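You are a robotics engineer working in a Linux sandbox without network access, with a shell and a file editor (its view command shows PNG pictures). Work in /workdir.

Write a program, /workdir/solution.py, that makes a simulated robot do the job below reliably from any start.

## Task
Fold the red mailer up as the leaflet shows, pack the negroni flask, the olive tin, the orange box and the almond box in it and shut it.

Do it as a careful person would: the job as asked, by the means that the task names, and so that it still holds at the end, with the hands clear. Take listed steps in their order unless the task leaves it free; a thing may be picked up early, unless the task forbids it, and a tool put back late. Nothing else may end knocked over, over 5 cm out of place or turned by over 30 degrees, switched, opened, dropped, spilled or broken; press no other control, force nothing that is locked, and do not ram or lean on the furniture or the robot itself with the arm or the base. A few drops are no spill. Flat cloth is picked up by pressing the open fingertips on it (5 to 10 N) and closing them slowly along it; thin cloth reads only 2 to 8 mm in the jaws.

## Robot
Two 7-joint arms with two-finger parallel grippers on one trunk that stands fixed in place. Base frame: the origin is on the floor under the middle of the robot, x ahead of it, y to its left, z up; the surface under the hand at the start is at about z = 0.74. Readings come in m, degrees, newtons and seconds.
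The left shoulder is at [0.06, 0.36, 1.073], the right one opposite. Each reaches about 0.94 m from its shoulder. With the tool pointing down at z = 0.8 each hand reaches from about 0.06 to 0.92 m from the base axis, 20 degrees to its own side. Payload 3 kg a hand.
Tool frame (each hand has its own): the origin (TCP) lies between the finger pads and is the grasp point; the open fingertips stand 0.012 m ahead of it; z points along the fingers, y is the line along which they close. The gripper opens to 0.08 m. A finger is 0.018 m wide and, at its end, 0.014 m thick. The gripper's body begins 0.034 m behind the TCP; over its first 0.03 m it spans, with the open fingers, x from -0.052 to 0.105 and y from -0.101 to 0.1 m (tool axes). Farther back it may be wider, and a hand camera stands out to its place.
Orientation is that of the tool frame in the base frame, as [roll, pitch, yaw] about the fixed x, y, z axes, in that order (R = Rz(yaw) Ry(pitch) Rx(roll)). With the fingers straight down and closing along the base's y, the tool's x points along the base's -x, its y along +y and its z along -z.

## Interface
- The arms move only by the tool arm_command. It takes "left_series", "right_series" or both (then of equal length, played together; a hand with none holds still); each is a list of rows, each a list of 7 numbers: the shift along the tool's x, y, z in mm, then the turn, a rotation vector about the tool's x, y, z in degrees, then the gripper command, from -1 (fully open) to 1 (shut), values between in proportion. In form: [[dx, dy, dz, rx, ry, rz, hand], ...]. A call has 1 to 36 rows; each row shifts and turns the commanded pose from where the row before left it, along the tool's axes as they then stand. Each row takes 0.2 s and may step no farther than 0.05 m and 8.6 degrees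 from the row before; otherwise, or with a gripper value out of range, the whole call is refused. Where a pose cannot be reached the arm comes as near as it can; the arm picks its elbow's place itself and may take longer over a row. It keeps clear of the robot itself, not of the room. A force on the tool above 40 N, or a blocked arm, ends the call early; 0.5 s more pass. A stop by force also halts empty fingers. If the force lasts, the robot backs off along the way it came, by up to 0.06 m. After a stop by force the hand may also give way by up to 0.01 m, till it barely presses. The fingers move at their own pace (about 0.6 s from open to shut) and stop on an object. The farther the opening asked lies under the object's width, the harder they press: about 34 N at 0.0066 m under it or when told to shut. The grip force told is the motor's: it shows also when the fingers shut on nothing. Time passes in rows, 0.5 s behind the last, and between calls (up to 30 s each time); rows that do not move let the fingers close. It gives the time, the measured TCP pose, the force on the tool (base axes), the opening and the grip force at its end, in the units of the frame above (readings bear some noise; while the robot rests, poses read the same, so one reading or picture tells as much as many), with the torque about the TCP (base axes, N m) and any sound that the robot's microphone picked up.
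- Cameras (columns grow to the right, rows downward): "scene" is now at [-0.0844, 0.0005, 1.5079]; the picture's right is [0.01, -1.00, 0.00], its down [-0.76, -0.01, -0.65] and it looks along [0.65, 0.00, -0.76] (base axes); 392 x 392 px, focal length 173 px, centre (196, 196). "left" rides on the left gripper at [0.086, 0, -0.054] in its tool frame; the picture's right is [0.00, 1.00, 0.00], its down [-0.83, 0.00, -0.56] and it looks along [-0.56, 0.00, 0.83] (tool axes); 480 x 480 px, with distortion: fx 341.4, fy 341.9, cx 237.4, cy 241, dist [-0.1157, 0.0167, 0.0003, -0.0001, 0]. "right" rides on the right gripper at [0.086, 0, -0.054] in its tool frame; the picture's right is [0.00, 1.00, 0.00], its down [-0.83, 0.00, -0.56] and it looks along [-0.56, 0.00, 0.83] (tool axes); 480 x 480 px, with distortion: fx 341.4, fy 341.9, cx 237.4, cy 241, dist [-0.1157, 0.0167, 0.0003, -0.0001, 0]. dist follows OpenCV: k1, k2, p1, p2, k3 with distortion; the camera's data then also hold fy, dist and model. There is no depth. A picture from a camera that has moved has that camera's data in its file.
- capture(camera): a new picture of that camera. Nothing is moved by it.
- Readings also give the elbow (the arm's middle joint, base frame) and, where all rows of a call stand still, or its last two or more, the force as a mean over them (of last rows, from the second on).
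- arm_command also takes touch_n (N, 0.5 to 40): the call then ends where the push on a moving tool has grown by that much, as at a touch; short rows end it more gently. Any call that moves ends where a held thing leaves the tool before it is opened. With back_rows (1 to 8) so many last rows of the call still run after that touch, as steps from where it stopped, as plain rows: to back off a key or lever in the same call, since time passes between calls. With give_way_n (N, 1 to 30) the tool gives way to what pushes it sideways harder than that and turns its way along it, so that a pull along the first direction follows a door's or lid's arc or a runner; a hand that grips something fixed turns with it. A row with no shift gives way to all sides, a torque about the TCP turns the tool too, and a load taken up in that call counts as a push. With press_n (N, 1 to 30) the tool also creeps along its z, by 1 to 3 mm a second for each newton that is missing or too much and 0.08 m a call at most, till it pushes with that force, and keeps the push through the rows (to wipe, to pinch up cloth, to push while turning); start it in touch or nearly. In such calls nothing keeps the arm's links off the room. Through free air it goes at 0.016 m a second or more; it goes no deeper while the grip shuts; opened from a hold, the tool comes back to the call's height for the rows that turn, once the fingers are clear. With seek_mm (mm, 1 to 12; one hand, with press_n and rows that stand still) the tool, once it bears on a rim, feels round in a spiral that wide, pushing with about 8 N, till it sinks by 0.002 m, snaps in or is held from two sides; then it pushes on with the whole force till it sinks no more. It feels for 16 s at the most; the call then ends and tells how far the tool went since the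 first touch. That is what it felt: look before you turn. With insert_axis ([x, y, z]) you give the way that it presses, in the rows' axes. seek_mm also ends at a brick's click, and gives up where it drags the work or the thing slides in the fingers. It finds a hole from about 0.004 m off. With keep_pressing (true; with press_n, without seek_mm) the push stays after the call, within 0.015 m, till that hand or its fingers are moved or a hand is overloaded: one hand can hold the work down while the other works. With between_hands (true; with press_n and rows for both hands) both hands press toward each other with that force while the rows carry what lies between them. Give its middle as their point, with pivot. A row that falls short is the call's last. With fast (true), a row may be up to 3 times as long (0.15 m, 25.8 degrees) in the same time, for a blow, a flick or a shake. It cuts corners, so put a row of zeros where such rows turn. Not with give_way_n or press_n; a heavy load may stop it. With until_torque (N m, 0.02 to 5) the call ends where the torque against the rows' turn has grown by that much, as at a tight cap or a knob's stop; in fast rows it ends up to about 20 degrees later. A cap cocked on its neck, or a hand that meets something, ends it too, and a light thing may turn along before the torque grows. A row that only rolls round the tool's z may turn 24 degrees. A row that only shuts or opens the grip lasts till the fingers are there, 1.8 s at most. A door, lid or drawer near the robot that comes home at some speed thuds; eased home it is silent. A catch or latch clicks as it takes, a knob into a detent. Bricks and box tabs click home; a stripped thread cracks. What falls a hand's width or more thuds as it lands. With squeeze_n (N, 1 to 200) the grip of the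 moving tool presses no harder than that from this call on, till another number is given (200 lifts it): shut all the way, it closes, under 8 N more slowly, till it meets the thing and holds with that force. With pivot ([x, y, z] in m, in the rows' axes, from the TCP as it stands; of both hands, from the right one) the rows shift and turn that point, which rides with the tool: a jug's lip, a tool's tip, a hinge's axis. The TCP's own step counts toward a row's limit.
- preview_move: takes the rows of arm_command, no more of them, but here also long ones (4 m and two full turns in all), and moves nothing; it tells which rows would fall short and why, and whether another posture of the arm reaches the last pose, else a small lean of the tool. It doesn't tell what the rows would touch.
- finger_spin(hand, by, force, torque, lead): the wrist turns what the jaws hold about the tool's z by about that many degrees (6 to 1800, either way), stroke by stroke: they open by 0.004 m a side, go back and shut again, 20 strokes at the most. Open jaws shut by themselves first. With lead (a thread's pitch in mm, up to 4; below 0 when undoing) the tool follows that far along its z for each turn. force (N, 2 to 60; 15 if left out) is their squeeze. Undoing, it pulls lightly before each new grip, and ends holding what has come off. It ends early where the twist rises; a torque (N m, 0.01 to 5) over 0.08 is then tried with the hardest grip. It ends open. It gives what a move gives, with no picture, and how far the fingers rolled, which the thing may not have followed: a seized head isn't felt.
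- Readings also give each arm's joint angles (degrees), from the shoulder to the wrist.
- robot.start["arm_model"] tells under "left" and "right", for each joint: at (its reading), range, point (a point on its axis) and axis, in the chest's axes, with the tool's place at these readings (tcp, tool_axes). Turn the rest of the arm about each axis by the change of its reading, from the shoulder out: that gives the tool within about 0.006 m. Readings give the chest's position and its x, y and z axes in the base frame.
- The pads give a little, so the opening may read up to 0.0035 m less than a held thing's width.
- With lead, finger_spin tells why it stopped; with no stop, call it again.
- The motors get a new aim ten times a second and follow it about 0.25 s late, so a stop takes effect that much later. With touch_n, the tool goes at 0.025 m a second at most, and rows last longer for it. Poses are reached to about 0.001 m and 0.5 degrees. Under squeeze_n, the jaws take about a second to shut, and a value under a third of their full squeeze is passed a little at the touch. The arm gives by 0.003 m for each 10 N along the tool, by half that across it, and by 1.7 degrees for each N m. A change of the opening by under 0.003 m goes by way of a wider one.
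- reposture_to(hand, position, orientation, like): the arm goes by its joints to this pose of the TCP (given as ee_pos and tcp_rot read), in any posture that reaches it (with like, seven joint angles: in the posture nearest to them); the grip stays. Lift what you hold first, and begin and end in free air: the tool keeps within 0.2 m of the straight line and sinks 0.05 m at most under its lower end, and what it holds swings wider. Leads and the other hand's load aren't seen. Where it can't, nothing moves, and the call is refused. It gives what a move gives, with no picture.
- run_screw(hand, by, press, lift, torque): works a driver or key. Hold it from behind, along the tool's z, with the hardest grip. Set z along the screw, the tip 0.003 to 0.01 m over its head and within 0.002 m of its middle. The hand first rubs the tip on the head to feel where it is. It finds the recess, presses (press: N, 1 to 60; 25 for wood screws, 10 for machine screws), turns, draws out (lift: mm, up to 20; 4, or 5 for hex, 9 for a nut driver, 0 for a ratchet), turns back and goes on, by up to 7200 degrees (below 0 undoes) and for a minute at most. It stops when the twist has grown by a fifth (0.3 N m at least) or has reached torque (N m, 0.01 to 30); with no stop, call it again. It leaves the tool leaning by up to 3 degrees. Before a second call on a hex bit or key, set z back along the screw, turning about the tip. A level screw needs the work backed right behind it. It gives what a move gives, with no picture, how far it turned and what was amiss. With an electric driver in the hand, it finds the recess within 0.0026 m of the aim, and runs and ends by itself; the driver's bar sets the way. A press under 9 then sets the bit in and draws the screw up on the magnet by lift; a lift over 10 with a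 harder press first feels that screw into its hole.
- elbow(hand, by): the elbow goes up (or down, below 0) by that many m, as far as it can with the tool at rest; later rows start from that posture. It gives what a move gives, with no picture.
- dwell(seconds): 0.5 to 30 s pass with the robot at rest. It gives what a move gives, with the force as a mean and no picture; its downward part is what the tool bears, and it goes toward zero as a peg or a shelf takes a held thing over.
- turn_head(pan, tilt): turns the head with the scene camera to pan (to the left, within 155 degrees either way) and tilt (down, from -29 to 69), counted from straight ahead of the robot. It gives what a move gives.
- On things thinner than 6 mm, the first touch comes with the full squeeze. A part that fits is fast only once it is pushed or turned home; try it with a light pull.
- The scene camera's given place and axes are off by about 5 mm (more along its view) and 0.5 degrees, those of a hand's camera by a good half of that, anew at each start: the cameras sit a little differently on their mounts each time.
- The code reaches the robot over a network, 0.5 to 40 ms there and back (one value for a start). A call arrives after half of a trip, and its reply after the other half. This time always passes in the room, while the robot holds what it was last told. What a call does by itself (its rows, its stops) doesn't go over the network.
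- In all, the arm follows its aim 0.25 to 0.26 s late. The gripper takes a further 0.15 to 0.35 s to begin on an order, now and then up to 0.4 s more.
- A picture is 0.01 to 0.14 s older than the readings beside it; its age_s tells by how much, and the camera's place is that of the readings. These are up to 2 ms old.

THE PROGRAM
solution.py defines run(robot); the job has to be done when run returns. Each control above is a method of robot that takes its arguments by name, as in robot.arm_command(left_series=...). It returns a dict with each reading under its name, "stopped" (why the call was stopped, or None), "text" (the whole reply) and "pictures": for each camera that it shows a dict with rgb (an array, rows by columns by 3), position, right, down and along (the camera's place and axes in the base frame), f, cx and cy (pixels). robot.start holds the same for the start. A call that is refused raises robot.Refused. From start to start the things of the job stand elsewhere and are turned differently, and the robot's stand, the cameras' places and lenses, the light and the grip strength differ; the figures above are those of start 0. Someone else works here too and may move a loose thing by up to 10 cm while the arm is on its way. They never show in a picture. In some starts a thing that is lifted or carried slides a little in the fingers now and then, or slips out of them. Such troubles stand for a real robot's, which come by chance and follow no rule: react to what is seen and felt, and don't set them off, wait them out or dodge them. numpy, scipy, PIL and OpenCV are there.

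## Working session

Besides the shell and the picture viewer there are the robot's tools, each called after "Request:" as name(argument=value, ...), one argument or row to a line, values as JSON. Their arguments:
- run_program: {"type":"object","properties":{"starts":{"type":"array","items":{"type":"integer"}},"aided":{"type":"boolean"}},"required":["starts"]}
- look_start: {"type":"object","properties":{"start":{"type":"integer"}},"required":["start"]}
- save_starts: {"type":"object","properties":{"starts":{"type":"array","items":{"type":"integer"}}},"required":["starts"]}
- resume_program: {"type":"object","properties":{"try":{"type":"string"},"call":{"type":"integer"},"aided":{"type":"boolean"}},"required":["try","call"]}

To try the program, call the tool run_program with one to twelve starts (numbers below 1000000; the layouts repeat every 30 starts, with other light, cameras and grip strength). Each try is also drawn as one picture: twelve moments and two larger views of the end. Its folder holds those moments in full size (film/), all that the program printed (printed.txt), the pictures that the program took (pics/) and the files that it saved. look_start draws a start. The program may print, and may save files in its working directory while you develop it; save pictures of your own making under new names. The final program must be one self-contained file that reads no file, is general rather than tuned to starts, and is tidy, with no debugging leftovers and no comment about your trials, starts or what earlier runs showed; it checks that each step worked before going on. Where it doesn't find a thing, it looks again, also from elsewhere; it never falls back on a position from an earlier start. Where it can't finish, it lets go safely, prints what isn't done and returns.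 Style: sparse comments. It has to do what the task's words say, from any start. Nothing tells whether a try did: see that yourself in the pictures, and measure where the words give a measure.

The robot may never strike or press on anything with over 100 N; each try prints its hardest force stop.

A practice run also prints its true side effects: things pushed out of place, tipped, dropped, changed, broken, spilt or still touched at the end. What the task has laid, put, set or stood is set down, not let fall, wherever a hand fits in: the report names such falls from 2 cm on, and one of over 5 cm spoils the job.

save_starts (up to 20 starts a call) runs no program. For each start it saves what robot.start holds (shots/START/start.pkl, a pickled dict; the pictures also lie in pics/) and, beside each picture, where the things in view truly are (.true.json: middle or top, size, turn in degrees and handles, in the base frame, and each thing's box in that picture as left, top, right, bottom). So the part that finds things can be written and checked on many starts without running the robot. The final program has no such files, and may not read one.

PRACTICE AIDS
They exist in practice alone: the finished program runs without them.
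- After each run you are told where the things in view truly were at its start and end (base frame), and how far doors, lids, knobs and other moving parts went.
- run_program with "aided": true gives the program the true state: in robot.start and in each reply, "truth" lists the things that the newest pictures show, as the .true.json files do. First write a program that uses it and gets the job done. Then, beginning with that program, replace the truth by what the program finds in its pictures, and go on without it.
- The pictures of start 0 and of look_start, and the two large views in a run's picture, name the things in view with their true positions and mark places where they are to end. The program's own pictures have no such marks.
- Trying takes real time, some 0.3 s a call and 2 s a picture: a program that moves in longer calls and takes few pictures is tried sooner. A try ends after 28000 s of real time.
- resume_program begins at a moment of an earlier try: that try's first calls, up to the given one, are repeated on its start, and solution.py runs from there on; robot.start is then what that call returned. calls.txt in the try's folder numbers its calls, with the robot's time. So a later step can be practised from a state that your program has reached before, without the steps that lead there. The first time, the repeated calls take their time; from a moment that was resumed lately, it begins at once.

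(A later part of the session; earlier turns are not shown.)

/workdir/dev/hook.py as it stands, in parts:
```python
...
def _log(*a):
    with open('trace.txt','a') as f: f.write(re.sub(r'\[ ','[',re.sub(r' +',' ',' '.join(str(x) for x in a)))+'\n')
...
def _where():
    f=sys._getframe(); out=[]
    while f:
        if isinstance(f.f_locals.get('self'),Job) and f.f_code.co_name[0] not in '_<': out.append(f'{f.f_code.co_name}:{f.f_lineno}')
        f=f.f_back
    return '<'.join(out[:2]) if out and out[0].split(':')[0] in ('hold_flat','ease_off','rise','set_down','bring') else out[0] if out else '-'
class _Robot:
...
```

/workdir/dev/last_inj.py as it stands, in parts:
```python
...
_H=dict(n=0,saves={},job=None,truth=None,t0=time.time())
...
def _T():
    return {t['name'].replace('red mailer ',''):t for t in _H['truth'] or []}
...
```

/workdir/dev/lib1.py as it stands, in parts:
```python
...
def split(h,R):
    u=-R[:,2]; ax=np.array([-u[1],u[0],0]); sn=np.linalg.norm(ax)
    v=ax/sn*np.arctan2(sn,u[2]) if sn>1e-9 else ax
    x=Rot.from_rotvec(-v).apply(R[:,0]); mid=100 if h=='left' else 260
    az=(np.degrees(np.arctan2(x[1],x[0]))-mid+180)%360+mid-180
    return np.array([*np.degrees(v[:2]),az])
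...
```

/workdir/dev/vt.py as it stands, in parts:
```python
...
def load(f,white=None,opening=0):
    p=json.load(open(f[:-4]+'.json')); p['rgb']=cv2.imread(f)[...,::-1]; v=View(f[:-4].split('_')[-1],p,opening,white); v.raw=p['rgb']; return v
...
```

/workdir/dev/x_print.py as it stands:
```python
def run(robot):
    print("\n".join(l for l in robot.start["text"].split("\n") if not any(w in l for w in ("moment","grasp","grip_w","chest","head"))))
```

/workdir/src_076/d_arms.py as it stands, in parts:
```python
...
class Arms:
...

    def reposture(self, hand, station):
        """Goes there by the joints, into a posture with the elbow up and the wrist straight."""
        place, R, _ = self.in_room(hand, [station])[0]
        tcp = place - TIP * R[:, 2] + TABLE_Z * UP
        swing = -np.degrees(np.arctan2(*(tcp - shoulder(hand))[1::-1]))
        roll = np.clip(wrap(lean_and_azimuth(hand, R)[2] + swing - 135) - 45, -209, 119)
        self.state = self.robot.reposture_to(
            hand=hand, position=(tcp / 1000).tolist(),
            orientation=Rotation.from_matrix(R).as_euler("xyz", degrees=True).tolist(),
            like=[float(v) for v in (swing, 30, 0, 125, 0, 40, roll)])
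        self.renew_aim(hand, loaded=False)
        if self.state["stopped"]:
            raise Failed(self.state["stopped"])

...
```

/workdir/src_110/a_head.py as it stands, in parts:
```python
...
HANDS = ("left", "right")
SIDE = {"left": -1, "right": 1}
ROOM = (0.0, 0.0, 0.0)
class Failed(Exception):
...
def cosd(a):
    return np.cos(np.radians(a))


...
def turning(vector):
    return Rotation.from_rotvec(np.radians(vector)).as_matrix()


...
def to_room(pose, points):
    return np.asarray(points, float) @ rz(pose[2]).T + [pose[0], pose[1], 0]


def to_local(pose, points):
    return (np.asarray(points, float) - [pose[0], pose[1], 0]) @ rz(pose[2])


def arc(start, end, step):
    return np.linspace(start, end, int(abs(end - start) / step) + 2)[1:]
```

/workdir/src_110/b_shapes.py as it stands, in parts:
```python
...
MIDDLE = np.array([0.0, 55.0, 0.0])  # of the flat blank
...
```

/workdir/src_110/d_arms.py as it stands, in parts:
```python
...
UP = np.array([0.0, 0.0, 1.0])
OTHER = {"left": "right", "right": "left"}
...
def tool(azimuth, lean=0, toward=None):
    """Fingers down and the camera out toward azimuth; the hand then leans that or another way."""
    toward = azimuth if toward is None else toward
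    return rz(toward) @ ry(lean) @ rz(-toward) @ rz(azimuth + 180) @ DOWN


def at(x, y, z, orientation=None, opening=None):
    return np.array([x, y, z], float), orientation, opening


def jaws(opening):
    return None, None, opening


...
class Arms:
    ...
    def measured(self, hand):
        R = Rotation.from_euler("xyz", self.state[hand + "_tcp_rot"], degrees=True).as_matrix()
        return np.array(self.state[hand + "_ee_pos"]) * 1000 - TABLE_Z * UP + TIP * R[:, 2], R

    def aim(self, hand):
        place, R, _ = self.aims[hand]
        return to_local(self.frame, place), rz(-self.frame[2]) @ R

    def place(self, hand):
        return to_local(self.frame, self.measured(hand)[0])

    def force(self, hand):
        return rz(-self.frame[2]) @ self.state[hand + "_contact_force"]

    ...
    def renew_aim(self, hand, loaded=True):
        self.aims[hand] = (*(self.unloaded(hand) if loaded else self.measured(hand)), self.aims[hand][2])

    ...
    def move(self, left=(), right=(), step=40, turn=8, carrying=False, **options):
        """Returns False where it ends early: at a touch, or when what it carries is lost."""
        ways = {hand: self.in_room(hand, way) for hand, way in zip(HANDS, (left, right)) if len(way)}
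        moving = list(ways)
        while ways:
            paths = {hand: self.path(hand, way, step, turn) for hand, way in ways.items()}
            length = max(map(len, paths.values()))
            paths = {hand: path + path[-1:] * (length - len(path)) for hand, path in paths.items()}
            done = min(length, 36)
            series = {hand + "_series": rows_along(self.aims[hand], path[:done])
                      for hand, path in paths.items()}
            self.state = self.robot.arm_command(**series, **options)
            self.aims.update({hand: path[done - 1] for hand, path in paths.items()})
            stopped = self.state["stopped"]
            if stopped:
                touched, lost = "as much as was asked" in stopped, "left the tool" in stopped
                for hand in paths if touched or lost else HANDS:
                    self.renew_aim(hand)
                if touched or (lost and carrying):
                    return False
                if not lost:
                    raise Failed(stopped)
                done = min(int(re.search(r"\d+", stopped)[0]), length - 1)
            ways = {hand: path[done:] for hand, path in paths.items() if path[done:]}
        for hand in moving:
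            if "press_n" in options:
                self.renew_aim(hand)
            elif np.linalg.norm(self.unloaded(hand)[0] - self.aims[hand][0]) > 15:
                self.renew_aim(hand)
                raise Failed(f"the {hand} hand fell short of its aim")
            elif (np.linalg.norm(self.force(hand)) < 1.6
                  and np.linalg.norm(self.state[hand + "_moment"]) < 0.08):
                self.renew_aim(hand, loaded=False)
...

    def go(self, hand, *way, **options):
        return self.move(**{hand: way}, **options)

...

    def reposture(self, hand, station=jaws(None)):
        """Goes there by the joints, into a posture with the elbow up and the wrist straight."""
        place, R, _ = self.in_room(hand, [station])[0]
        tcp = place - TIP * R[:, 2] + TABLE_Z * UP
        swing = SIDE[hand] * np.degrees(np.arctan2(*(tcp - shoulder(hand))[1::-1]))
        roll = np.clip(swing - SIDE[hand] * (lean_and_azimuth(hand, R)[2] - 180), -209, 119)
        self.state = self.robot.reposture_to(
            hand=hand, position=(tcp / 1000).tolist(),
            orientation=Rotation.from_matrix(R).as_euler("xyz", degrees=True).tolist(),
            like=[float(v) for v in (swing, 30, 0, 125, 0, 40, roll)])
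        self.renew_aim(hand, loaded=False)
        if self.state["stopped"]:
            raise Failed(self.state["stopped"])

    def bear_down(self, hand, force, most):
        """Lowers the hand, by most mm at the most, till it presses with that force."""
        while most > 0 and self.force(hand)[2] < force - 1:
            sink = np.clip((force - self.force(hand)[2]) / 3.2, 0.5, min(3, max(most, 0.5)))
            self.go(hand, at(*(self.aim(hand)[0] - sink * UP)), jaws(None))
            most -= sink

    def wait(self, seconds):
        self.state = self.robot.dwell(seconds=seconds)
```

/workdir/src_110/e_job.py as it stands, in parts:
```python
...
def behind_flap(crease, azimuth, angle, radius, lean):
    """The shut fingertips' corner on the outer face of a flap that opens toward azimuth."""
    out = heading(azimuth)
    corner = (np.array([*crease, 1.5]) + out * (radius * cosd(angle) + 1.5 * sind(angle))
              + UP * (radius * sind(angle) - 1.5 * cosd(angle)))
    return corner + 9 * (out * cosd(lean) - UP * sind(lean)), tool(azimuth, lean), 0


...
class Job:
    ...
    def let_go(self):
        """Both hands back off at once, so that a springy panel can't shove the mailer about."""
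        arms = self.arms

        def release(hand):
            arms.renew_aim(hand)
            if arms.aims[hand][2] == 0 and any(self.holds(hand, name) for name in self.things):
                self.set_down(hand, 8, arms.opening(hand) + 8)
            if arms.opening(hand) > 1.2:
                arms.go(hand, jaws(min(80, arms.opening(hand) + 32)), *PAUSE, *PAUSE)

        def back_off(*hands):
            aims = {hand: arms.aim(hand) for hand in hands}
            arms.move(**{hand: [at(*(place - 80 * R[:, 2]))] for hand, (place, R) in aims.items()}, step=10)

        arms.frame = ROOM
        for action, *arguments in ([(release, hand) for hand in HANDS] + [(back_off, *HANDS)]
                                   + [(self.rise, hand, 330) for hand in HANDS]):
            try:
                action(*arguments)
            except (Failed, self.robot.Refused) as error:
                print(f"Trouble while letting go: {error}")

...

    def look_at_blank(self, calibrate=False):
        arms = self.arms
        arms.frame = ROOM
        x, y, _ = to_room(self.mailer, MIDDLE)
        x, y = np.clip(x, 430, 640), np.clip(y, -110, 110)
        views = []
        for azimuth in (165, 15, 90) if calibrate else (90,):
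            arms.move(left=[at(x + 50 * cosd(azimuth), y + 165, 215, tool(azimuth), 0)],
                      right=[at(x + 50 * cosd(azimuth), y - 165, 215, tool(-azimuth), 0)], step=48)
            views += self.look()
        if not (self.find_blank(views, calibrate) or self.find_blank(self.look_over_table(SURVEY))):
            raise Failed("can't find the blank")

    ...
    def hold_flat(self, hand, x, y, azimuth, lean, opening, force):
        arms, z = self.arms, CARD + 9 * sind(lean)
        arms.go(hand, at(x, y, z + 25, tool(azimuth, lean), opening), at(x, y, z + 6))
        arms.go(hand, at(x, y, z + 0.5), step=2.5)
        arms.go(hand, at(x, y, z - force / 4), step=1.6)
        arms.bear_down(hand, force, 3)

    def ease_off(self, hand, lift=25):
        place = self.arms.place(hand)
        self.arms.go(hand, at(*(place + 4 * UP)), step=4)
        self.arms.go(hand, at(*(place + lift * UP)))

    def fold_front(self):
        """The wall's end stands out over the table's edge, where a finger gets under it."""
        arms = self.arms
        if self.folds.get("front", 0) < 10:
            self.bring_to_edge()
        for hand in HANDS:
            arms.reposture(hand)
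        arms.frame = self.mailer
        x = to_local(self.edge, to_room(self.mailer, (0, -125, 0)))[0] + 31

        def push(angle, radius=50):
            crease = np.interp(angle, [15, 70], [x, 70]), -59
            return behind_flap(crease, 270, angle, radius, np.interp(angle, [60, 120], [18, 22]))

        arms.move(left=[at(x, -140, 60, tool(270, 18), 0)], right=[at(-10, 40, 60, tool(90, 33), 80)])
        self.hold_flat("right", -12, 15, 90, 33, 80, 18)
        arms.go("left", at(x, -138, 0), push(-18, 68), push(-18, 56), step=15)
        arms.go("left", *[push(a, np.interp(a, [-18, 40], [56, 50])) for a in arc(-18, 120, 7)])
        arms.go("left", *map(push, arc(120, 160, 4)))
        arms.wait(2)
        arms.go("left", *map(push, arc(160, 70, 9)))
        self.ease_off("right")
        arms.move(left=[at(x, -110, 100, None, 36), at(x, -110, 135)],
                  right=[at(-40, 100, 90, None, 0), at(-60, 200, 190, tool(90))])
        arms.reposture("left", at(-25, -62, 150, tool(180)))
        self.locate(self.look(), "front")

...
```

Request:
resume_program(
  try="114_start241",
  call=117,
  aided=true,
)

```text
start 241: the program ran to its end; ended at 173 s after 0 calls; force stops 1, the hardest at 40 N; side effects: parcel is still touched; parcel front is still touched; picture: runs/115_start241/film.png
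truly, at the start (base frame, m): red mailer middle [0.524, 0.119, 0.741], turned -124.0 degrees; negroni flask middle [0.482, 0.385, 0.749], turned 120.0 degrees; red mailer inside top [0.527, 0.117, 0.743], turned -124.0 degrees; olive tin middle [0.627, 0.371, 0.749], turned 56.0 degrees; orange box middle [0.628, -0.357, 0.749], turned -168.0 degrees; almond box middle [0.502, -0.233, 0.75], turned 27.0 degrees; red mailer left front ear middle [0.518, 0.268, 0.741], turned to -0.0 degrees (shut 90.0, open 0.0); red mailer left outer wall middle [0.595, 0.226, 0.741], turned to -0.0 degrees (shut 90.0, open 0.0); red mailer left wall top middle [0.613, 0.253, 0.741], turned to 0.0 degrees (shut 90.0, open 0.0); red mailer left inner wall middle [0.631, 0.28, 0.741], turned to 0.0 degrees (shut 90.0, open 0.0); red mailer front wall middle [0.45, 0.168, 0.741], turned to 0.0 degrees (shut 90.0, open 0.0); red mailer right lid wing middle [0.61, -0.069, 0.741], turned to 0.0 degrees (shut 90.0, open 0.0); red mailer right back ear middle [0.529, -0.03, 0.741], turned to 0.0 degrees (shut 90.0, open 0.0); red mailer right inner wall middle [0.416, -0.041, 0.741], turned to 0.0 degrees (shut 90.0, open 0.0); red mailer left back ear middle [0.663, 0.171, 0.741], turned to 0.0 degrees (shut 90.0, open 0.0); red mailer right wall top middle [0.434, -0.014, 0.741], turned to 0.0 degrees (shut 90.0, open 0.0)
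truly, at the end (base frame, m): red mailer middle [0.399, -0.093, 0.741], turned -178.0 degrees; negroni flask middle [0.544, 0.454, 0.749], turned 180.0 degrees; red mailer inside top [0.399, -0.097, 0.743], turned -178.0 degrees; olive tin middle [0.671, 0.455, 0.749], turned 0.0 degrees; orange box middle [0.547, -0.455, 0.749], turned 180.0 degrees; almond box middle [0.425, -0.457, 0.75], turned 0.0 degrees; red mailer right front ear middle [0.276, -0.058, 0.763], turned to 0.0 degrees (shut 90.0, open 0.0); red mailer front wall middle [0.397, -0.054, 0.763], turned to 131.3 degrees (shut 90.0, open 0.0); red mailer back wall middle [0.403, -0.182, 0.741], turned to 0.1 degrees (shut 90.0, open 0.0); red mailer right outer wall middle [0.271, -0.099, 0.741], turned to -0.5 degrees (shut 90.0, open 0.0); red mailer left outer wall middle [0.527, -0.088, 0.742], turned to 0.1 degrees (shut 90.0, open 0.0); red mailer left front ear middle [0.518, -0.048, 0.763], turned to 0.1 degrees (shut 90.0, open 0.0); red mailer left back ear middle [0.524, -0.175, 0.742], turned to 0.1 degrees (shut 90.0, open 0.0); red mailer right inner wall middle [0.206, -0.102, 0.741], turned to 0.0 degrees (shut 90.0, open 0.0); red mailer right back ear middle [0.282, -0.186, 0.741], turned to 0.1 degrees (shut 90.0, open 0.0); red mailer left wall top middle [0.56, -0.086, 0.742], turned to -0.0 degrees (shut 90.0, open 0.0)
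truly, parts that move: red mailer left front ear turns from 90 (shut) to 0 (open) degrees: -0 at the start, -0 to 0.1 on the way, 0.1 at the end; red mailer left outer wall turns from 90 (shut) to 0 (open) degrees: -0 at the start, -0 to 0.3 on the way, 0.1 at the end; red mailer left wall top turns from 90 (shut) to 0 (open) degrees: 0 at the start, 0 to 0 on the way, -0 at the end; red mailer left inner wall turns from 90 (shut) to 0 (open) degrees: 0 at the start, 0 to 0 on the way, -0 at the end; red mailer front wall turns from 90 (shut) to 0 (open) degrees: 0 at the start, 0 to 131.3 on the way, 131.3 at the end; red mailer right lid wing turns from 90 (shut) to 0 (open) degrees: 0 at the start, 0 to 0.3 on the way, 0.3 at the end; red mailer right back ear turns from 90 (shut) to 0 (open) degrees: 0 at the start, 0 to 0.1 on the way, 0.1 at the end; red mailer right inner wall turns from 90 (shut) to 0 (open) degrees: 0 at the start, 0 to 0 on the way, 0 at the end
clock: 173.0
left_ee_pos: [0.3238, -0.0571, 0.7885]
left_tcp_rot: [-179.8, 22.0, 93.0]
left_contact_force: [1.0, 1.3, 2.0]
left_joint angles: [11.6, 42.8, 54.4, 128.6, 97.5, -21.0, -137.1]
left_elbow: [0.2921, 0.2442, 1.2745]
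left hand out of reach, approached as far as the arm can: row 5 (row 5: the arm would meet the other arm; short by 0.004 m and 0.0 degrees)
right_ee_pos: [0.4106, -0.115, 0.7579]
right_tcp_rot: [180.0, 33.2, -87.4]
right_contact_force: [-0.6, -1.9, 16.9]
right_joint angles: [19.0, 24.4, 12.6, 142.6, 96.1, 24.1, -156.1]
right_elbow: [0.2469, -0.2774, 1.3271]
left joints allow a turn about the tool's z of: [70.0, 0.0]
stops so far: 1, the hardest at 40 N
```

```bash
cd /workdir && cp solution.py dev/x_print.py; dev/b final && cmp solution.py dev/final_110.py && echo restored
```

```text
restored
```

```bash
cd /workdir && sed -n '/^def fold_states/,/^FOLDS/p' src/b_shapes.py; grep -h "LOC [0-9]* front" runs/10*/trace.txt | grep -o " f=[0-9]*" | tr -d '\n'; echo; grep -E "get_under|fold_back|pinch_front" runs/108_start225/trace.txt | head -16 | cut -c1-130
```

```text
def fold_states():
    """For each fold the angle from which it counts as made, and the states that a go at it can leave."""
    def states(names, *rows):
        return [dict(zip(names, row)) for row in rows]

    folds = {
        "front": (65, states(("front", "left front ear", "right front ear"), (0, 0, 0), (40, 0, 0), (85, -24, -24))),
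        "back": (65, states(("back", "left back ear", "right back ear"), (0, 0, 0), (40, 0, 0), (82, -12, -12))),
        "tuck": (35, states(("tuck",), (0,), (55,))),
        "lid": (85, states(("lid", "tuck"), (0, 55), (35, 60), (65, 95), (90, 90))),
    }
    folds["back"][1].append({"base": 18, "back": 18})  # tipped over onto the lid
    for hand in HANDS:
        side = [f"{hand} {name}" for name in ("front ear", "back ear", "outer", "top", "inner")]
        ears = [(front, back, 0, 0, 0) for front in (-22, 80) for back in (-10, 80)]
        folds[hand + " ears"] = (55, states(side[:2], *ears))
        walls = [(80, 80, 48, 0, 0), (82, 82, 50, 45, 65), (90, 90, 90, 81, 98)]
        folds[hand + " outer"] = (80, states(side, *ears, *walls))
    return folds


PANELS = mailer_panels()
FOLDS = fold_states()
 f=89 f=89 f=89 f=88 f=88 f=90 f=88 f=88 f=88 f=77 f=88 f=86 f=88 f=89 f=89 f=88 f=88 f=89 f=88 f=88 f=88 f=88 f=91 f=89
113 pinch_front:1122 L[-23 -67 83]F[0 0 -1]w40 box[-1 -1 0]+0t0 
114 pinch_front:1123 L[-26 -58 25]F[0 0 0]w40 box[-1 -1 0]+0t0 
115 pinch_front:1124 L[-26 -58 25]F[0 0 0]w2 box[-1 4 1]+0t0 fw=82 
116 pinch_front:1125 L[-26 -59 27]F[-1 -1 0]w2 box[-2 0 2]+0t1 fw=89 
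117 get_under_tuck:1159 R[-61 238 159]F[0 0 0]w0 box[-2 0 2]+0t1 
121 get_under_tuck:1167 L[-25 -86 134]F[-1 0 0]w2 R[-39 305 56]F[0 0 0]w0 box[1 -11 111]+0t4 fw=43 
122 get_under_tuck:1169 box[1 -11 111]+0t4 
123 get_under_tuck:1171 R[-40 256 56]F[0 0 0]w0 box[1 -11 111]+0t5 
124 get_under_tuck:1173 L[-25 -63 39]F[-1 0 1]w2 box[0 -3 23]+0t9 fw=96 
125 get_under_tuck:1174 L[-24 -60 29]F[-1 0 0]w2 box[1 -2 14]+0t11 fw=100 
128 fold_back:1190 L[-151 -23 90]F[0 0 -1]w30 box[2 -5 12]+0t11 lfe=-28 
129 hold_flat:1079<fold_back:1191 L[-152 -22 15]F[-1 -1 1]w30 box[2 -5 8]+0t6 l=5 
130 hold_flat:1080<fold_back:1191 L[-152 -22 10]F[0 -2 3]w29 box[2 -5 5]+0t2 l=8 
131 hold_flat:1081<fold_back:1191 L[-152 -22 8]F[5 -2 15]w30 box[2 -6 3]+0t0 tf=3 
132 hold_flat:1082<fold_back:1191 L[-152 -22 8]F[4 -2 17]w30 box[2 -6 3]+0t0 
133 hold_flat:1082<fold_back:1191 L[-152 -22 8]F[4 -2 19]w30 box[2 -5 3]+0t0 
```

```bash
cd /workdir && python3 - <<'E'
def sub(p,a,b):
    s=open(p).read(); assert s.count(a)==1,(p,a); open(p,'w').write(s.replace(a,b))
sub('src/b_shapes.py','"front": (65,','"front": (75,')
sub('src/e_job.py','''    def look_at_blank(self, calibrate=False):
        arms = self.arms
        arms.frame = ROOM
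        x, y, _ = to_room(self.mailer, MIDDLE)
        x, y = np.clip(x, 430, 640), np.clip(y, -110, 110)
        views = []
        for azimuth in (165, 15, 90) if calibrate else (90,):
            arms.move(left=[at(x + 50 * cosd(azimuth), y + 165, 215, tool(azimuth), 0)],
                      right=[at(x + 50 * cosd(azimuth), y - 165, 215, tool(-azimuth), 0)], step=48)
''','''    def over_blank(self, hand, azimuth=90):
        x, y = np.clip(to_room(self.mailer, MIDDLE)[:2], (430, -110), (640, 110))
        return at(x + 50 * cosd(azimuth), y - 165 * SIDE[hand], 215, tool(-azimuth * SIDE[hand]), 0)

    def look_at_blank(self, calibrate=False):
        arms = self.arms
        arms.frame = ROOM
        views = []
        for azimuth in (165, 15, 90) if calibrate else (90,):
            arms.move(**{hand: [self.over_blank(hand, azimuth)] for hand in HANDS}, step=48)
''')
sub('src/e_job.py','''        for hand in HANDS:
            arms.reposture(hand)
        arms.frame = self.mailer
''','''        arms.frame = ROOM
        for hand in HANDS:
            arms.reposture(hand, self.over_blank(hand))
        arms.frame = self.mailer
''')
sub('src/d_arms.py','def reposture(self, hand, station=jaws(None)):','def reposture(self, hand, station):')
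sub('src/d_arms.py','''        moving = list(ways)
''','''        moving, jolts = list(ways), 0
''')
sub('src/d_arms.py','''                touched, lost = "as much as was asked" in stopped, "left the tool" in stopped
                for hand in paths if touched or lost else HANDS:
                    self.renew_aim(hand)
                if touched or (lost and carrying):
                    return False
                if not lost:
                    raise Failed(stopped)
''','''                touched, lost = "as much as was asked" in stopped, "left the tool" in stopped
                if touched or lost:
                    for hand in paths:
                        self.renew_aim(hand)
                    if touched or carrying:
                        return False
                else:
                    jolts += 1
                    self.get_over(stopped, [hand for hand in HANDS if hand not in moving and jolts == 1])
''')
sub('src/d_arms.py','''    def go(self, hand, *way, **options):
''','''    def get_over(self, stop, holding):
        """A holding hand that gave way at a mere jolt presses again. Any other stop is a failure."""
        before = dict(self.aims)
        for hand in HANDS:
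            self.renew_aim(hand)
        for hand in holding:
            if f"({hand} hand): the force" in stop and np.linalg.norm(self.force(OTHER[hand])) < 25:
                self.go(hand, at(*to_local(self.frame, before[hand][0])), step=1.6)
                return
        raise Failed(stop)

    def go(self, hand, *way, **options):
''')
E
grep -n "reposture(" src/e_job.py; grep -l "LOC [0-9]* front.* f=77" runs/10*/trace.txt | while read f; do echo $f; grep "fold_front:" $f | tail -9 | cut -c1-150; done
cat > dev/x_jolt.py <<'E'

def run(robot):
    """Resumed right after a real stop: that reply is handed to the move that met it."""
    real = robot
    robot = _Robot(robot); job = _H['job'] = Job(robot); arms = job.arms
    m = _T()['red mailer']
    arms.frame = job.mailer = np.array([m['centre'][0]*1000, m['centre'][1]*1000, m['yaw']])
    p, R = arms.measured("right")
    arms.aims = {"left": (*arms.measured("left"), 0), "right": (p - 5.2*UP, R, 80)}
    x = 85
    def push(angle, radius=50):
        crease = np.interp(angle, [15, 70], [x, 70]), -59
        return behind_flap(crease, 270, angle, radius, np.interp(angle, [60, 120], [18, 22]))
    class Once:
        def arm_command(s, **k):
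            arms.robot = robot
            return real.start
    arms.robot = Once()
    _log('start', arms.place('left').round(), arms.force('left'), arms.force('right'), real.start['stopped'])
    arms.go("left", *[push(a, np.interp(a, [-18, 40], [56, 50])) for a in arc(-18, 120, 7)][1:])
    arms.go("left", *map(push, arc(120, 160, 4)))
    arms.wait(2)
    arms.go("left", *map(push, arc(160, 70, 9)))
    job.ease_off("right")
E
EXP=dev/x_jolt.py SCENE=0 dev/b
```

```text
155:            self.arms.reposture(hand, at(x, -m * y, z, tool(azimuth, -lean)))
448:            arms.reposture(hand, self.over_blank(hand))
466:        arms.reposture("left", at(-25, -62, 150, tool(180)))
runs/101_start172/trace.txt
79 fold_front:1100 L[89 -143 60]F[0 0 1]w0 R[-9 39 63]F[0 0 0]w80 box[0 0 1]+0t0 
80 hold_flat:1078<fold_front:1101 R[-12 14 11]F[0 0 0]w80 box[0 0 1]+0t0 
81 hold_flat:1079<fold_front:1101 R[-13 16 9]F[-1 0 0]w80 box[0 0 1]+0t0 
82 hold_flat:1080<fold_front:1101 R[-13 16 8]F[-4 3 15]w80 box[0 0 0]+0t0 
83 hold_flat:1081<fold_front:1101 R[-13 16 8]F[-3 2 20]w80 box[0 0 0]+0t0 
84 fold_front:1102 L[85 -121 -20]F[0 -3 0]w0 R[-13 16 8]F[-3 2 20]w80 box[0 0 0]+0t0 
85 fold_front:1103 L[67 -45 43]F[0 -4 0]w0 R[-12 16 8]F[-2 4 21]w80 box[0 1 0]+0t0 fw=118 
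86 fold_front:1104 L[67 -32 34]F[0 -3 5]w0 R[-12 16 8]F[0 4 20]w80 box[0 1 0]+0t0 fw=136 lfe=-3 rfe=-3 left hand out of reach, approached as far as th
```

Request:
resume_program(
  try="114_start241",
  call=95,
  aided=true,
)

```text
start 241: the program crashed; ended at 136 s after 3 calls; force stops 1, the hardest at 40 N; side effects: parcel is still touched; parcel front is still touched; picture: runs/116_start241/film.png
truly, at the start (base frame, m): red mailer middle [0.524, 0.119, 0.741], turned -124.0 degrees; negroni flask middle [0.482, 0.385, 0.749], turned 120.0 degrees; red mailer inside top [0.527, 0.117, 0.743], turned -124.0 degrees; olive tin middle [0.627, 0.371, 0.749], turned 56.0 degrees; orange box middle [0.628, -0.357, 0.749], turned -168.0 degrees; almond box middle [0.502, -0.233, 0.75], turned 27.0 degrees; red mailer left front ear middle [0.518, 0.268, 0.741], turned to -0.0 degrees (shut 90.0, open 0.0); red mailer left outer wall middle [0.595, 0.226, 0.741], turned to -0.0 degrees (shut 90.0, open 0.0); red mailer left wall top middle [0.613, 0.253, 0.741], turned to 0.0 degrees (shut 90.0, open 0.0); red mailer left inner wall middle [0.631, 0.28, 0.741], turned to 0.0 degrees (shut 90.0, open 0.0); red mailer front wall middle [0.45, 0.168, 0.741], turned to 0.0 degrees (shut 90.0, open 0.0); red mailer right lid wing middle [0.61, -0.069, 0.741], turned to 0.0 degrees (shut 90.0, open 0.0); red mailer right back ear middle [0.529, -0.03, 0.741], turned to 0.0 degrees (shut 90.0, open 0.0); red mailer right inner wall middle [0.416, -0.041, 0.741], turned to 0.0 degrees (shut 90.0, open 0.0); red mailer left back ear middle [0.663, 0.171, 0.741], turned to 0.0 degrees (shut 90.0, open 0.0); red mailer right wall top middle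 [0.434, -0.014, 0.741], turned to 0.0 degrees (shut 90.0, open 0.0)
truly, at the end (base frame, m): red mailer middle [0.401, -0.093, 0.741], turned -178.0 degrees; negroni flask middle [0.544, 0.454, 0.749], turned 180.0 degrees; red mailer inside top [0.401, -0.097, 0.743], turned -178.0 degrees; olive tin middle [0.671, 0.455, 0.749], turned 0.0 degrees; orange box middle [0.547, -0.455, 0.749], turned 180.0 degrees; almond box middle [0.425, -0.457, 0.75], turned 0.0 degrees; red mailer right front ear middle [0.279, -0.049, 0.767], turned to 0.0 degrees (shut 90.0, open 0.0); red mailer front wall middle [0.4, -0.046, 0.768], turned to 114.7 degrees (shut 90.0, open 0.0); red mailer back wall middle [0.404, -0.181, 0.741], turned to 0.0 degrees (shut 90.0, open 0.0); red mailer right outer wall middle [0.273, -0.097, 0.741], turned to -0.4 degrees (shut 90.0, open 0.0); red mailer left outer wall middle [0.529, -0.089, 0.742], turned to 0.1 degrees (shut 90.0, open 0.0); red mailer left front ear middle [0.521, -0.042, 0.767], turned to 0.1 degrees (shut 90.0, open 0.0); red mailer left back ear middle [0.525, -0.176, 0.742], turned to 0.1 degrees (shut 90.0, open 0.0); red mailer right inner wall middle [0.208, -0.099, 0.741], turned to 0.0 degrees (shut 90.0, open 0.0); red mailer right back ear middle [0.283, -0.184, 0.742], turned to 0.1 degrees (shut 90.0, open 0.0); red mailer left wall top middle [0.562, -0.088, 0.742], turned to -0.0 degrees (shut 90.0, open 0.0)
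truly, parts that move: red mailer left front ear turns from 90 (shut) to 0 (open) degrees: -0 at the start, -0 to 0.1 on the way, 0.1 at the end; red mailer left outer wall turns from 90 (shut) to 0 (open) degrees: -0 at the start, -0 to 0.3 on the way, 0.1 at the end; red mailer left wall top turns from 90 (shut) to 0 (open) degrees: 0 at the start, 0 to 0 on the way, -0 at the end; red mailer left inner wall turns from 90 (shut) to 0 (open) degrees: 0 at the start, 0 to 0 on the way, -0 at the end; red mailer front wall turns from 90 (shut) to 0 (open) degrees: 0 at the start, 0 to 114.7 on the way, 114.7 at the end; red mailer right lid wing turns from 90 (shut) to 0 (open) degrees: 0 at the start, 0 to 0.3 on the way, 0.3 at the end; red mailer right back ear turns from 90 (shut) to 0 (open) degrees: 0 at the start, 0 to 0.1 on the way, 0.1 at the end; red mailer right inner wall turns from 90 (shut) to 0 (open) degrees: 0 at the start, 0 to 0 on the way, 0 at the end
Traceback (most recent call last):
  File "solution.py", line 1643, in run
    arms.go("left", *map(push, arc(120, 160, 4)))
    ~~~~~~~^^^^^^^^^^^^^^^^^^^^^^^^^^^^^^^^^^^^^^
  File "solution.py", line 633, in go
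    return self.move(**{hand: way}, **options)
           ~~~~~~~~~^^^^^^^^^^^^^^^^^^^^^^^^^^
  File "solution.py", line 615, in move
    raise Failed(f"the {hand} hand fell short of its aim")
<run_path>.Failed: the left hand fell short of its aim
```

```bash
cd /workdir && cp dev/final_110.py solution.py; cut -c1-200 runs/116_start241/trace.txt
```

```text
start [95. -118. 23.] [-0.27316711 -2.09174084 -1.5 ] [-0.82743226 -0.77159306 3.9 ] stopped in row 9 (right hand): the force on the tool passed its limit at 40 N (the readings are from after the stop
1 - R[-9 15 8]F[2 2 10]w79 box[1 1 1]+0t0 fw=29 
2 - L[70 -43 43]F[0 -3 2]w0 R[-10 16 8]F[0 4 12]w80 box[-1 6 0]+0t0 fw=114 
3 - L[70 -43 43]F[1 -2 2]w0 R[-10 16 8]F[-1 4 11]w80 box[-1 6 0]+0t0 left hand out of reach, approached as far as the arm can: row 1 (row 1: the arm would meet the other arm; short by 0.003 m and 0.0 
```

```bash
cd /workdir && cat > dev/t10.py <<'E'
import pickle,glob,re,numpy as np
from scipy.spatial.transform import Rotation as Ro
np.set_printoptions(suppress=True,linewidth=200)
M=pickle.load(open(sorted(glob.glob('shots/*/start.pkl'))[0],'rb'))['arm_model']
def pts(h,q):
    m=M[h]; J=m['joints'] if 'joints' in m else None
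    P=[np.array(j['point'],float) for j in J]+[np.array(m['tcp'],float)]; A=[np.array(j['axis'],float) for j in J]
    for i,j in enumerate(J):
        R=Ro.from_rotvec(A[i]*np.radians(q[i]-j['at'])).as_matrix()
        for k in range(i+1,8):
            P[k]=P[i]+R@(P[k]-P[i])
            if k<7: A[k]=R@A[k]
    return (np.array(P)+[0,0,1.0732-.74])*1000
def show(n,l,r,extra=''):
    a,b=pts('left',l),pts('right',r)
    print(n,np.array(l).astype(int)[[2,4,5]],np.array(r).astype(int)[[2,4,5]],'wristL',a[5].round().astype(int),'wristR',b[5].round().astype(int),'d %.0f'%np.linalg.norm(a[5]-b[5]),'j7 d %.0f'%np.linalg.norm(a[6]-b[6]),'tcp',(a[7]-b[7]).round().astype(int),extra)
if __name__=='__main__':
    show('115',[11.6,42.8,54.4,128.6,97.5,-21,-137.1],[19,24.4,12.6,142.6,96.1,24.1,-156.1],'MEET')
    for d in sorted(glob.glob('runs/10[0-9]*'))+['runs/116_start241']:
        try: T=open(d+'/trace.txt').read().splitlines(); Jt={l.split()[0]:l for l in open(d+'/joints.txt')}
        except OSError: continue
        L=[l for l in T if re.match(r'\d+ (fold_front|- L)',l) and (re.search(r'fw=1[3-5]\d',l) or 'reach' in l)]
        if not L: continue
        l=L[0]; q=[[int(v) for v in g.split()] for g in re.findall(r'\[(.*?)\]',Jt[l.split()[0]])]
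        show(d[5:8]+d[-4:],*q,'MEET' if 'reach' in l else '')
E
python3 dev/t10.py
```

```text
Traceback (most recent call last):
  File "/workdir/dev/t10.py", line 18, in <module>
    show('115',[11.6,42.8,54.4,128.6,97.5,-21,-137.1],[19,24.4,12.6,142.6,96.1,24.1,-156.1],'MEET')
    ~~~~^^^^^^^^^^^^^^^^^^^^^^^^^^^^^^^^^^^^^^^^^^^^^^^^^^^^^^^^^^^^^^^^^^^^^^^^^^^^^^^^^^^^^^^^^^^
  File "/workdir/dev/t10.py", line 15, in show
    a,b=pts('left',l),pts('right',r)
        ~~~^^^^^^^^^^
  File "/workdir/dev/t10.py", line 7, in pts
    P=[np.array(j['point'],float) for j in J]+[np.array(m['tcp'],float)]; A=[np.array(j['axis'],float) for j in J]
                                           ^
TypeError: 'NoneType' object is not iterable
```

```bash
cd /workdir && python3 -c "
import pickle,glob
M=pickle.load(open(sorted(glob.glob('shots/*/start.pkl'))[0],'rb'))['arm_model']; print(str(M['left'])[:300])"; head -14 dev/arm.py | cut -c1-200
```

```text
{'at': [17.64, -11.23, 6.16, 134.08, 1.42, 57.1, 22.92], 'range': [[-164.0, 164.0], [-99.0, 99.0], [-164.0, 164.0], [6.0, 174.0], [-164.0, 164.0], [-33.0, 179.0], [-209.0, 119.0]], 'point': [[0.06, 0.36, 0.0], [0.06, 0.36, 0.0], [0.0013, 0.3787, 0.3099], [0.0753, 0.3458, 0.3259], [0.4128, 0.201, 0.1
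import pickle,numpy as np,sys
sys.path.insert(0,'/workdir/dev')
from lib1 import *
S=pickle.load(open('/workdir/shots/11/start.pkl','rb'))
def rod(a,t):
    K=np.array([[0,-a[2],a[1]],[a[2],0,-a[0]],[-a[1],a[0],0]]); return np.eye(3)+np.sin(t)*K+(1-np.cos(t))*K@K
def fk(h,q):
    m=S['arm_model'][h]; R=np.eye(3); t=np.array([0,0,1.073]); P=[];A=[]
    for p,a,q0,qi in zip(np.array(m['point']),np.array(m['axis']),m['at'],q):
        a=a/np.linalg.norm(a); P.append(R@p+t); A.append(R@a)
        r=rod(a,np.radians(qi-q0)); t=t+R@(p-r@p); R=R@r
    return R@np.array(m['tcp'])+t, R@np.array(m['tool_axes']).T, np.array(P),np.array(A)
def ik(h,p,R,q=None,it=150,null=0.1):
    m=S['arm_model'][h]; rg=np.array(m['range']); home=np.array(m['at']); q=home.copy() if q is None else np.array(q,float)
```

```bash
cd /workdir && sed -i "s/J=m\['joints'\] if 'joints' in m else None/J=[dict(at=a,point=p,axis=x) for a,p,x in zip(m['at'],m['point'],m['axis'])]/" dev/t10.py && python3 dev/t10.py
```

```text
115 [ 54  97 -21] [12 96 24] wristL [264 -42 265] wristR [ 377 -163  235] d 168 j7 d 180 tcp [-86  59  31] MEET
100t155 [ 48  59 -10] [-10 101  30] wristL [268  58 238] wristR [384 -97 230] d 194 j7 d 162 tcp [-81  43  21] 
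100t157 [43 24 -7] [-3 89 27] wristL [309 137 222] wristR [428 -60 224] d 231 j7 d 169 tcp [-91  46  19] 
100t159 [ 47  71 -10] [52 52 -6] wristL [282  47 243] wristR [ 371 -121  215] d 192 j7 d 171 tcp [-82  54  22] 
100t161 [-10  98  14] [-22 105  36] wristL [242 -14 248] wristR [ 362 -145  232] d 178 j7 d 163 tcp [-84  42  24] 
101t166 [ 42  54 -12] [ -6 104  30] wristL [231  21 225] wristR [ 359 -152  231] d 216 j7 d 166 tcp [-73  54  19] 
101t167 [37 15 -1] [18 64 19] wristL [362 144 215] wristR [473 -75 220] d 246 j7 d 173 tcp [-98  49   9] 
101t168 [ 26 -13 -12] [ -6 104  30] wristL [271  91 196] wristR [ 364 -156  237] d 267 j7 d 169 tcp [-84  51  14] 
101t169 [46 59 -7] [19 96 16] wristL [283  70 237] wristR [398 -89 234] d 196 j7 d 169 tcp [-87  53  13] 
101t171 [42 23 -7] [ 5 83 24] wristL [318 139 222] wristR [433 -60 220] d 230 j7 d 167 tcp [-82  45  24] 
101t172 [ 52  93 -17] [53 98  0] wristL [251 -24 260] wristR [ 376 -145  236] d 176 j7 d 174 tcp [-75  59  30] MEET
102t169 [46 59 -7] [ 7 98 22] wristL [278  66 237] wristR [392 -92 228] d 195 j7 d 166 tcp [-84  50  20] 
102t172 [-24  97  21] [ -1 106  28] wristL [252  -3 244] wristR [ 364 -148  233] d 183 j7 d 169 tcp [-74  58  20] 
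102t173 [ 47  57 -10] [ 6 96 24] wristL [267  58 235] wristR [ 388 -103  228] d 202 j7 d 167 tcp [-81  48  23] 
102t174 [44 53 -5] [18 77 17] wristL [317  99 236] wristR [435 -67 228] d 204 j7 d 171 tcp [-98  44  12] 
103t169 [ 48  61 -10] [ 7 99 22] wristL [278  65 238] wristR [389 -94 231] d 194 j7 d 170 tcp [-75  57  18] 
103t172 [-24  98  21] [ -2 105  28] wristL [247 -12 247] wristR [ 367 -153  233] d 186 j7 d 169 tcp [-83  51  24] 
103t173 [ 47  58 -10] [ 6 96 23] wristL [267  58 235] wristR [ 388 -103  228] d 202 j7 d 170 tcp [-83  54  22] 
103t174 [37 69  0] [19 79 16] wristL [324  89 241] wristR [428 -61 222] d 184 j7 d 171 tcp [-93  49  16] 
105t211 [-16  97  17] [ -2 103  28] wristL [241 -13 238] wristR [ 367 -153  233] d 189 j7 d 173 tcp [-89  57  14] 
105t212 [-5 97 12] [ -2 104  28] wristL [244 -19 249] wristR [ 367 -153  233] d 182 j7 d 168 tcp [-84  48  26] 
105t213 [46 56 -9] [ 6 96 23] wristL [268  58 237] wristR [ 398 -106  231] d 210 j7 d 174 tcp [-94  51  21] 
108t211 [-5 97 12] [ -2 102  29] wristL [244 -18 242] wristR [ 367 -153  233] d 183 j7 d 167 tcp [-83  49  18] 
108t222 [ 46  59 -10] [ 6 98 23] wristL [271  55 235] wristR [ 390 -103  235] d 197 j7 d 165 tcp [-81  49  14] 
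108t225 [-23  99  19] [ -1 104  27] wristL [239  -9 242] wristR [ 364 -148  233] d 187 j7 d 172 tcp [-84  57  20] 
116t241 [ 56 100 -21] [ -1 100  28] wristL [275 -30 271] wristR [ 376 -155  236] d 164 j7 d 187 tcp [-85  69  34] MEET
```

```bash
cd /workdir && cat > dev/x_clear.py <<'E'

def _wrist(M,h,q):
    m=M[h]; P=np.array(m['point'],float); A=np.array(m['axis'],float)
    for i in range(7):
        R=turning(A[i]*(q[i]-m['at'][i]))
        P[i+1:]=P[i]+(P[i+1:]-P[i])@R.T; A[i+1:]=A[i+1:]@R.T
    return P[5]*1000
def run(robot):
    robot = _Robot(robot); job = _H['job'] = Job(robot); arms = job.arms
    arms.aims = {h: (*arms.measured(h), 0) for h in HANDS}
    x = 85
    def push(angle, radius=50):
        crease = np.interp(angle, [15, 70], [x, 70]), -59
        return behind_flap(crease, 270, angle, radius, np.interp(angle, [60, 120], [18, 22]))
    for hx, hy, az in ((-12,20,108),(-12,15,90),(-16,22,115),(-20,18,102),(-12,20,108)):
        robot.capture(camera='scene'); m = _T()['red mailer']
        job.mailer = np.array([m['centre'][0]*1000, m['centre'][1]*1000, m['yaw']])
        arms.frame = ROOM
        if _H['n']>1:
            for hand in HANDS: arms.reposture(hand, job.over_blank(hand))
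        arms.frame = job.mailer
        arms.move(left=[at(x, -140, 60, tool(270, 18), 0)], right=[at(-10, 40, 60, tool(az, 33), 80)])
        job.hold_flat("right", hx, hy, az, 33, 80, 18)
        arms.go("left", at(x, -138, 0), push(-18, 68), push(-18, 56), step=15)
        r='ok'
        try:
            arms.go("left", *[push(a, np.interp(a, [-18, 40], [56, 50])) for a in arc(-18, 120, 7)])
            arms.go("left", *map(push, arc(120, 160, 4)))
        except Failed: r='MEET'
        q=[arms.state[h+'_joint angles'] for h in HANDS]; T=_T()
        print(hx,hy,az,r,*[np.round(v).astype(int) for v in q],'d',np.linalg.norm(_wrist(_M,'left',q[0])-_wrist(_M,'right',q[1])).round(),'fw',T.get('front wall',{}).get('now'),'yaw',m['yaw'],T['red mailer']['yaw'],arms.force('right').round())
        arms.go("left", *map(push, arc(130, 70, 9)))
        job.ease_off("right")
        arms.move(left=[at(x, -110, 100, None, 36), at(x, -110, 135, None, 0)], right=[at(-40, 100, 90, None, 0), at(-60, 200, 190, tool(90))])
E
python3 -c "
import pickle,glob
print('_M=%r'%pickle.load(open(sorted(glob.glob('shots/*/start.pkl'))[0],'rb'))['arm_model'])" >> dev/x_clear.py; EXP=dev/x_clear.py SCENE=0 dev/b
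```

```text
(no output)
```

Request:
resume_program(
  try="114_start241",
  call=88,
  aided=true,
)

```text
start 241: the program ran to its end; ended at 246 s after 71 calls; force stops 0; side effects: none; picture: runs/117_start241/film.png
truly, at the start (base frame, m): red mailer middle [0.524, 0.119, 0.741], turned -124.0 degrees; negroni flask middle [0.482, 0.385, 0.749], turned 120.0 degrees; red mailer inside top [0.527, 0.117, 0.743], turned -124.0 degrees; olive tin middle [0.627, 0.371, 0.749], turned 56.0 degrees; orange box middle [0.628, -0.357, 0.749], turned -168.0 degrees; almond box middle [0.502, -0.233, 0.75], turned 27.0 degrees; red mailer left front ear middle [0.518, 0.268, 0.741], turned to -0.0 degrees (shut 90.0, open 0.0); red mailer left outer wall middle [0.595, 0.226, 0.741], turned to -0.0 degrees (shut 90.0, open 0.0); red mailer left wall top middle [0.613, 0.253, 0.741], turned to 0.0 degrees (shut 90.0, open 0.0); red mailer left inner wall middle [0.631, 0.28, 0.741], turned to 0.0 degrees (shut 90.0, open 0.0); red mailer front wall middle [0.45, 0.168, 0.741], turned to 0.0 degrees (shut 90.0, open 0.0); red mailer right lid wing middle [0.61, -0.069, 0.741], turned to 0.0 degrees (shut 90.0, open 0.0); red mailer right back ear middle [0.529, -0.03, 0.741], turned to 0.0 degrees (shut 90.0, open 0.0); red mailer right inner wall middle [0.416, -0.041, 0.741], turned to 0.0 degrees (shut 90.0, open 0.0); red mailer left back ear middle [0.663, 0.171, 0.741], turned to 0.0 degrees (shut 90.0, open 0.0); red mailer right wall top middle [0.434, -0.014, 0.741], turned to 0.0 degrees (shut 90.0, open 0.0)
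truly, at the end (base frame, m): red mailer middle [0.397, -0.088, 0.741], turned -178.0 degrees; negroni flask middle [0.544, 0.454, 0.749], turned 180.0 degrees; red mailer inside top [0.397, -0.092, 0.743], turned -178.0 degrees; olive tin middle [0.671, 0.455, 0.749], turned 0.0 degrees; orange box middle [0.547, -0.455, 0.749], turned 180.0 degrees; almond box middle [0.425, -0.457, 0.75], turned 0.0 degrees; red mailer right front ear middle [0.276, -0.019, 0.769], turned to -25.6 degrees (shut 90.0, open 0.0); red mailer front wall middle [0.395, -0.026, 0.771], turned to 85.6 degrees (shut 90.0, open 0.0); red mailer right outer wall middle [0.269, -0.091, 0.741], turned to -0.4 degrees (shut 90.0, open 0.0); red mailer right wall top middle [0.236, -0.092, 0.741], turned to 0.0 degrees (shut 90.0, open 0.0); red mailer left lid wing middle [0.51, -0.261, 0.742], turned to 0.1 degrees (shut 90.0, open 0.0); red mailer lid middle [0.402, -0.263, 0.742], turned to -0.0 degrees (shut 90.0, open 0.0); red mailer right inner wall middle [0.204, -0.093, 0.741], turned to 0.0 degrees (shut 90.0, open 0.0); red mailer tuck flap middle [0.404, -0.346, 0.742], turned to 0.2 degrees (shut 90.0, open 0.0); red mailer back wall middle [0.399, -0.176, 0.742], turned to 0.0 degrees (shut 90.0, open 0.0); red mailer left back ear middle [0.52, -0.171, 0.742], turned to 0.1 degrees (shut 90.0, open 0.0)
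truly, parts that move: red mailer left front ear turns from 90 (shut) to 0 (open) degrees: -0 at the start, -55.8 to 0.1 on the way, -25.6 at the end; red mailer left outer wall turns from 90 (shut) to 0 (open) degrees: -0 at the start, -0 to 0.1 on the way, 0 at the end; red mailer left wall top turns from 90 (shut) to 0 (open) degrees: 0 at the start, 0 to 0 on the way, -0 at the end; red mailer left inner wall turns from 90 (shut) to 0 (open) degrees: 0 at the start, 0 to 0 on the way, -0 at the end; red mailer front wall turns from 90 (shut) to 0 (open) degrees: 0 at the start, 0 to 154.7 on the way, 85.6 at the end; red mailer right lid wing turns from 90 (shut) to 0 (open) degrees: 0 at the start, 0 to 0.3 on the way, 0.3 at the end; red mailer right back ear turns from 90 (shut) to 0 (open) degrees: 0 at the start, 0 to 0.1 on the way, 0.1 at the end; red mailer right inner wall turns from 90 (shut) to 0 (open) degrees: 0 at the start, 0 to 0 on the way, 0 at the end
-12 20 108 ok [  19   40   46  128  100  -15 -138] [  28   25    2  141   78   32 -154] d 178.0 fw 149.8 yaw -179.0 -179.0 [-1.  3. 18.]
-12 15 90 MEET [  11   41   54  131   98  -19 -140] [  34   24   -1  143  101   29 -155] d 168.0 fw 128.1 yaw -179.0 -179.0 [ 4. -1. 18.]
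-16 22 115 ok [  20   40   45  127  102  -15 -141] [  27   25    2  140   70   34 -153] d 183.0 fw 152.4 yaw -179.0 -179.0 [ 2.  3. 18.]
-20 18 102 ok [  19   40   46  128   97  -14 -136] [  30   25    0  141   84   31 -153] d 176.0 fw 153.7 yaw -179.0 -178.0 [ 4. -1. 18.]
-12 20 108 ok [  34   32   30  132   87   -4 -118] [  28   25    2  141   77   33 -153] d 206.0 fw 154.7 yaw -178.0 -178.0 [ 4.  1. 18.]
```

```bash
cd /workdir && cp dev/final_110.py solution.py
```

```text
(no output)
```

```bash
cd /workdir && python3 - <<'E'
import re
def sub(p,a,b):
    s=open(p).read(); assert s.count(a)==1,(p,a); open(p,'w').write(s.replace(a,b))
sub('src/e_job.py','right=[at(-10, 40, 60, tool(90, 33), 80)])','right=[at(-25, 45, 60, tool(115, 33), 80)])')
sub('src/e_job.py','self.hold_flat("right", -12, 15, 90, 33, 80, 18)','self.hold_flat("right", -20, 22, 115, 33, 80, 18)')
sub('src/e_job.py','''        arms.move(left=[at(x, -140, 60''','''        # The holding hand is turned aside to keep the two wrists apart.
        arms.move(left=[at(x, -140, 60''')
sub('src/d_arms.py','''        moving, jolts = list(ways), 0
''','''        moving = list(ways)
        loads = {hand: self.force(hand)[2] for hand in HANDS if hand not in moving and self.force(hand)[2] > 5}
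''')
sub('src/d_arms.py','''                    jolts += 1
                    self.get_over(stopped, [hand for hand in HANDS if hand not in moving and jolts == 1])
''','''                    self.get_over(stopped, loads)
''')
s=open('src/d_arms.py').read()
s=re.sub(r'    def get_over.*?raise Failed\(stop\)\n','''    def get_over(self, stop, loads):
        """A hand that holds the work down presses again after one jolt. Any other stop is a failure."""
        before = {hand: self.aim(hand)[0] for hand in HANDS}
        for hand in HANDS:
            self.renew_aim(hand)
        hand = next((hand for hand in loads if f"({hand} hand): the force" in stop), None)
        if hand is None or np.linalg.norm(self.force(OTHER[hand])) > 25:
            raise Failed(stop)
        self.go(hand, at(*before[hand]), step=1.6)
        self.bear_down(hand, loads.pop(hand), 3)
''',s,flags=re.S)
open('src/d_arms.py','w').write(s)
E
cat > dev/x_inj2.py <<'E'

# Faults: the first creasing ends at 130 degrees; the holding hands are jolted once each.
_seen=set()
def _once(k):
    if k in _seen: return False
    _seen.add(k); return True
_arc=arc
def arc(a,b,s):
    if (a,b)==(120,160) and _once('short'): return _arc(120,130,s)
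    return _arc(a,b,s)
_ga=_Robot.__getattr__
def _g(s,name):
    call=_ga(s,name)
    def jolt(**k):
        A=_H['job'].arms; w=_where().split(':')[0]
        for mover,holder,site in (('left','right','fold_front'),('right','left','fold_back')):
            if w==site and len(k.get(mover+'_series',()))>17 and _once(site):
                call(**{mover+'_series':k[mover+'_series'][:9]})
                d=A.measured(holder)[1].T@(A.measured(holder)[0]-A.aims[holder][0])
                q=call(**{holder+'_series':[[*map(float,d),0,0,0,float(1-A.aims[holder][2]/40)]]})
                q['stopped']=f"stopped in row 9 ({holder} hand): the force on the tool passed its limit at 40 N"
                _log('== JOLT'); return q
        return call(**k)
    return jolt if name=='arm_command' else call
_Robot.__getattr__=_g
E
EXP=dev/x_inj2.py SCENE=0 dev/b 3
```

```text
(no output)
```

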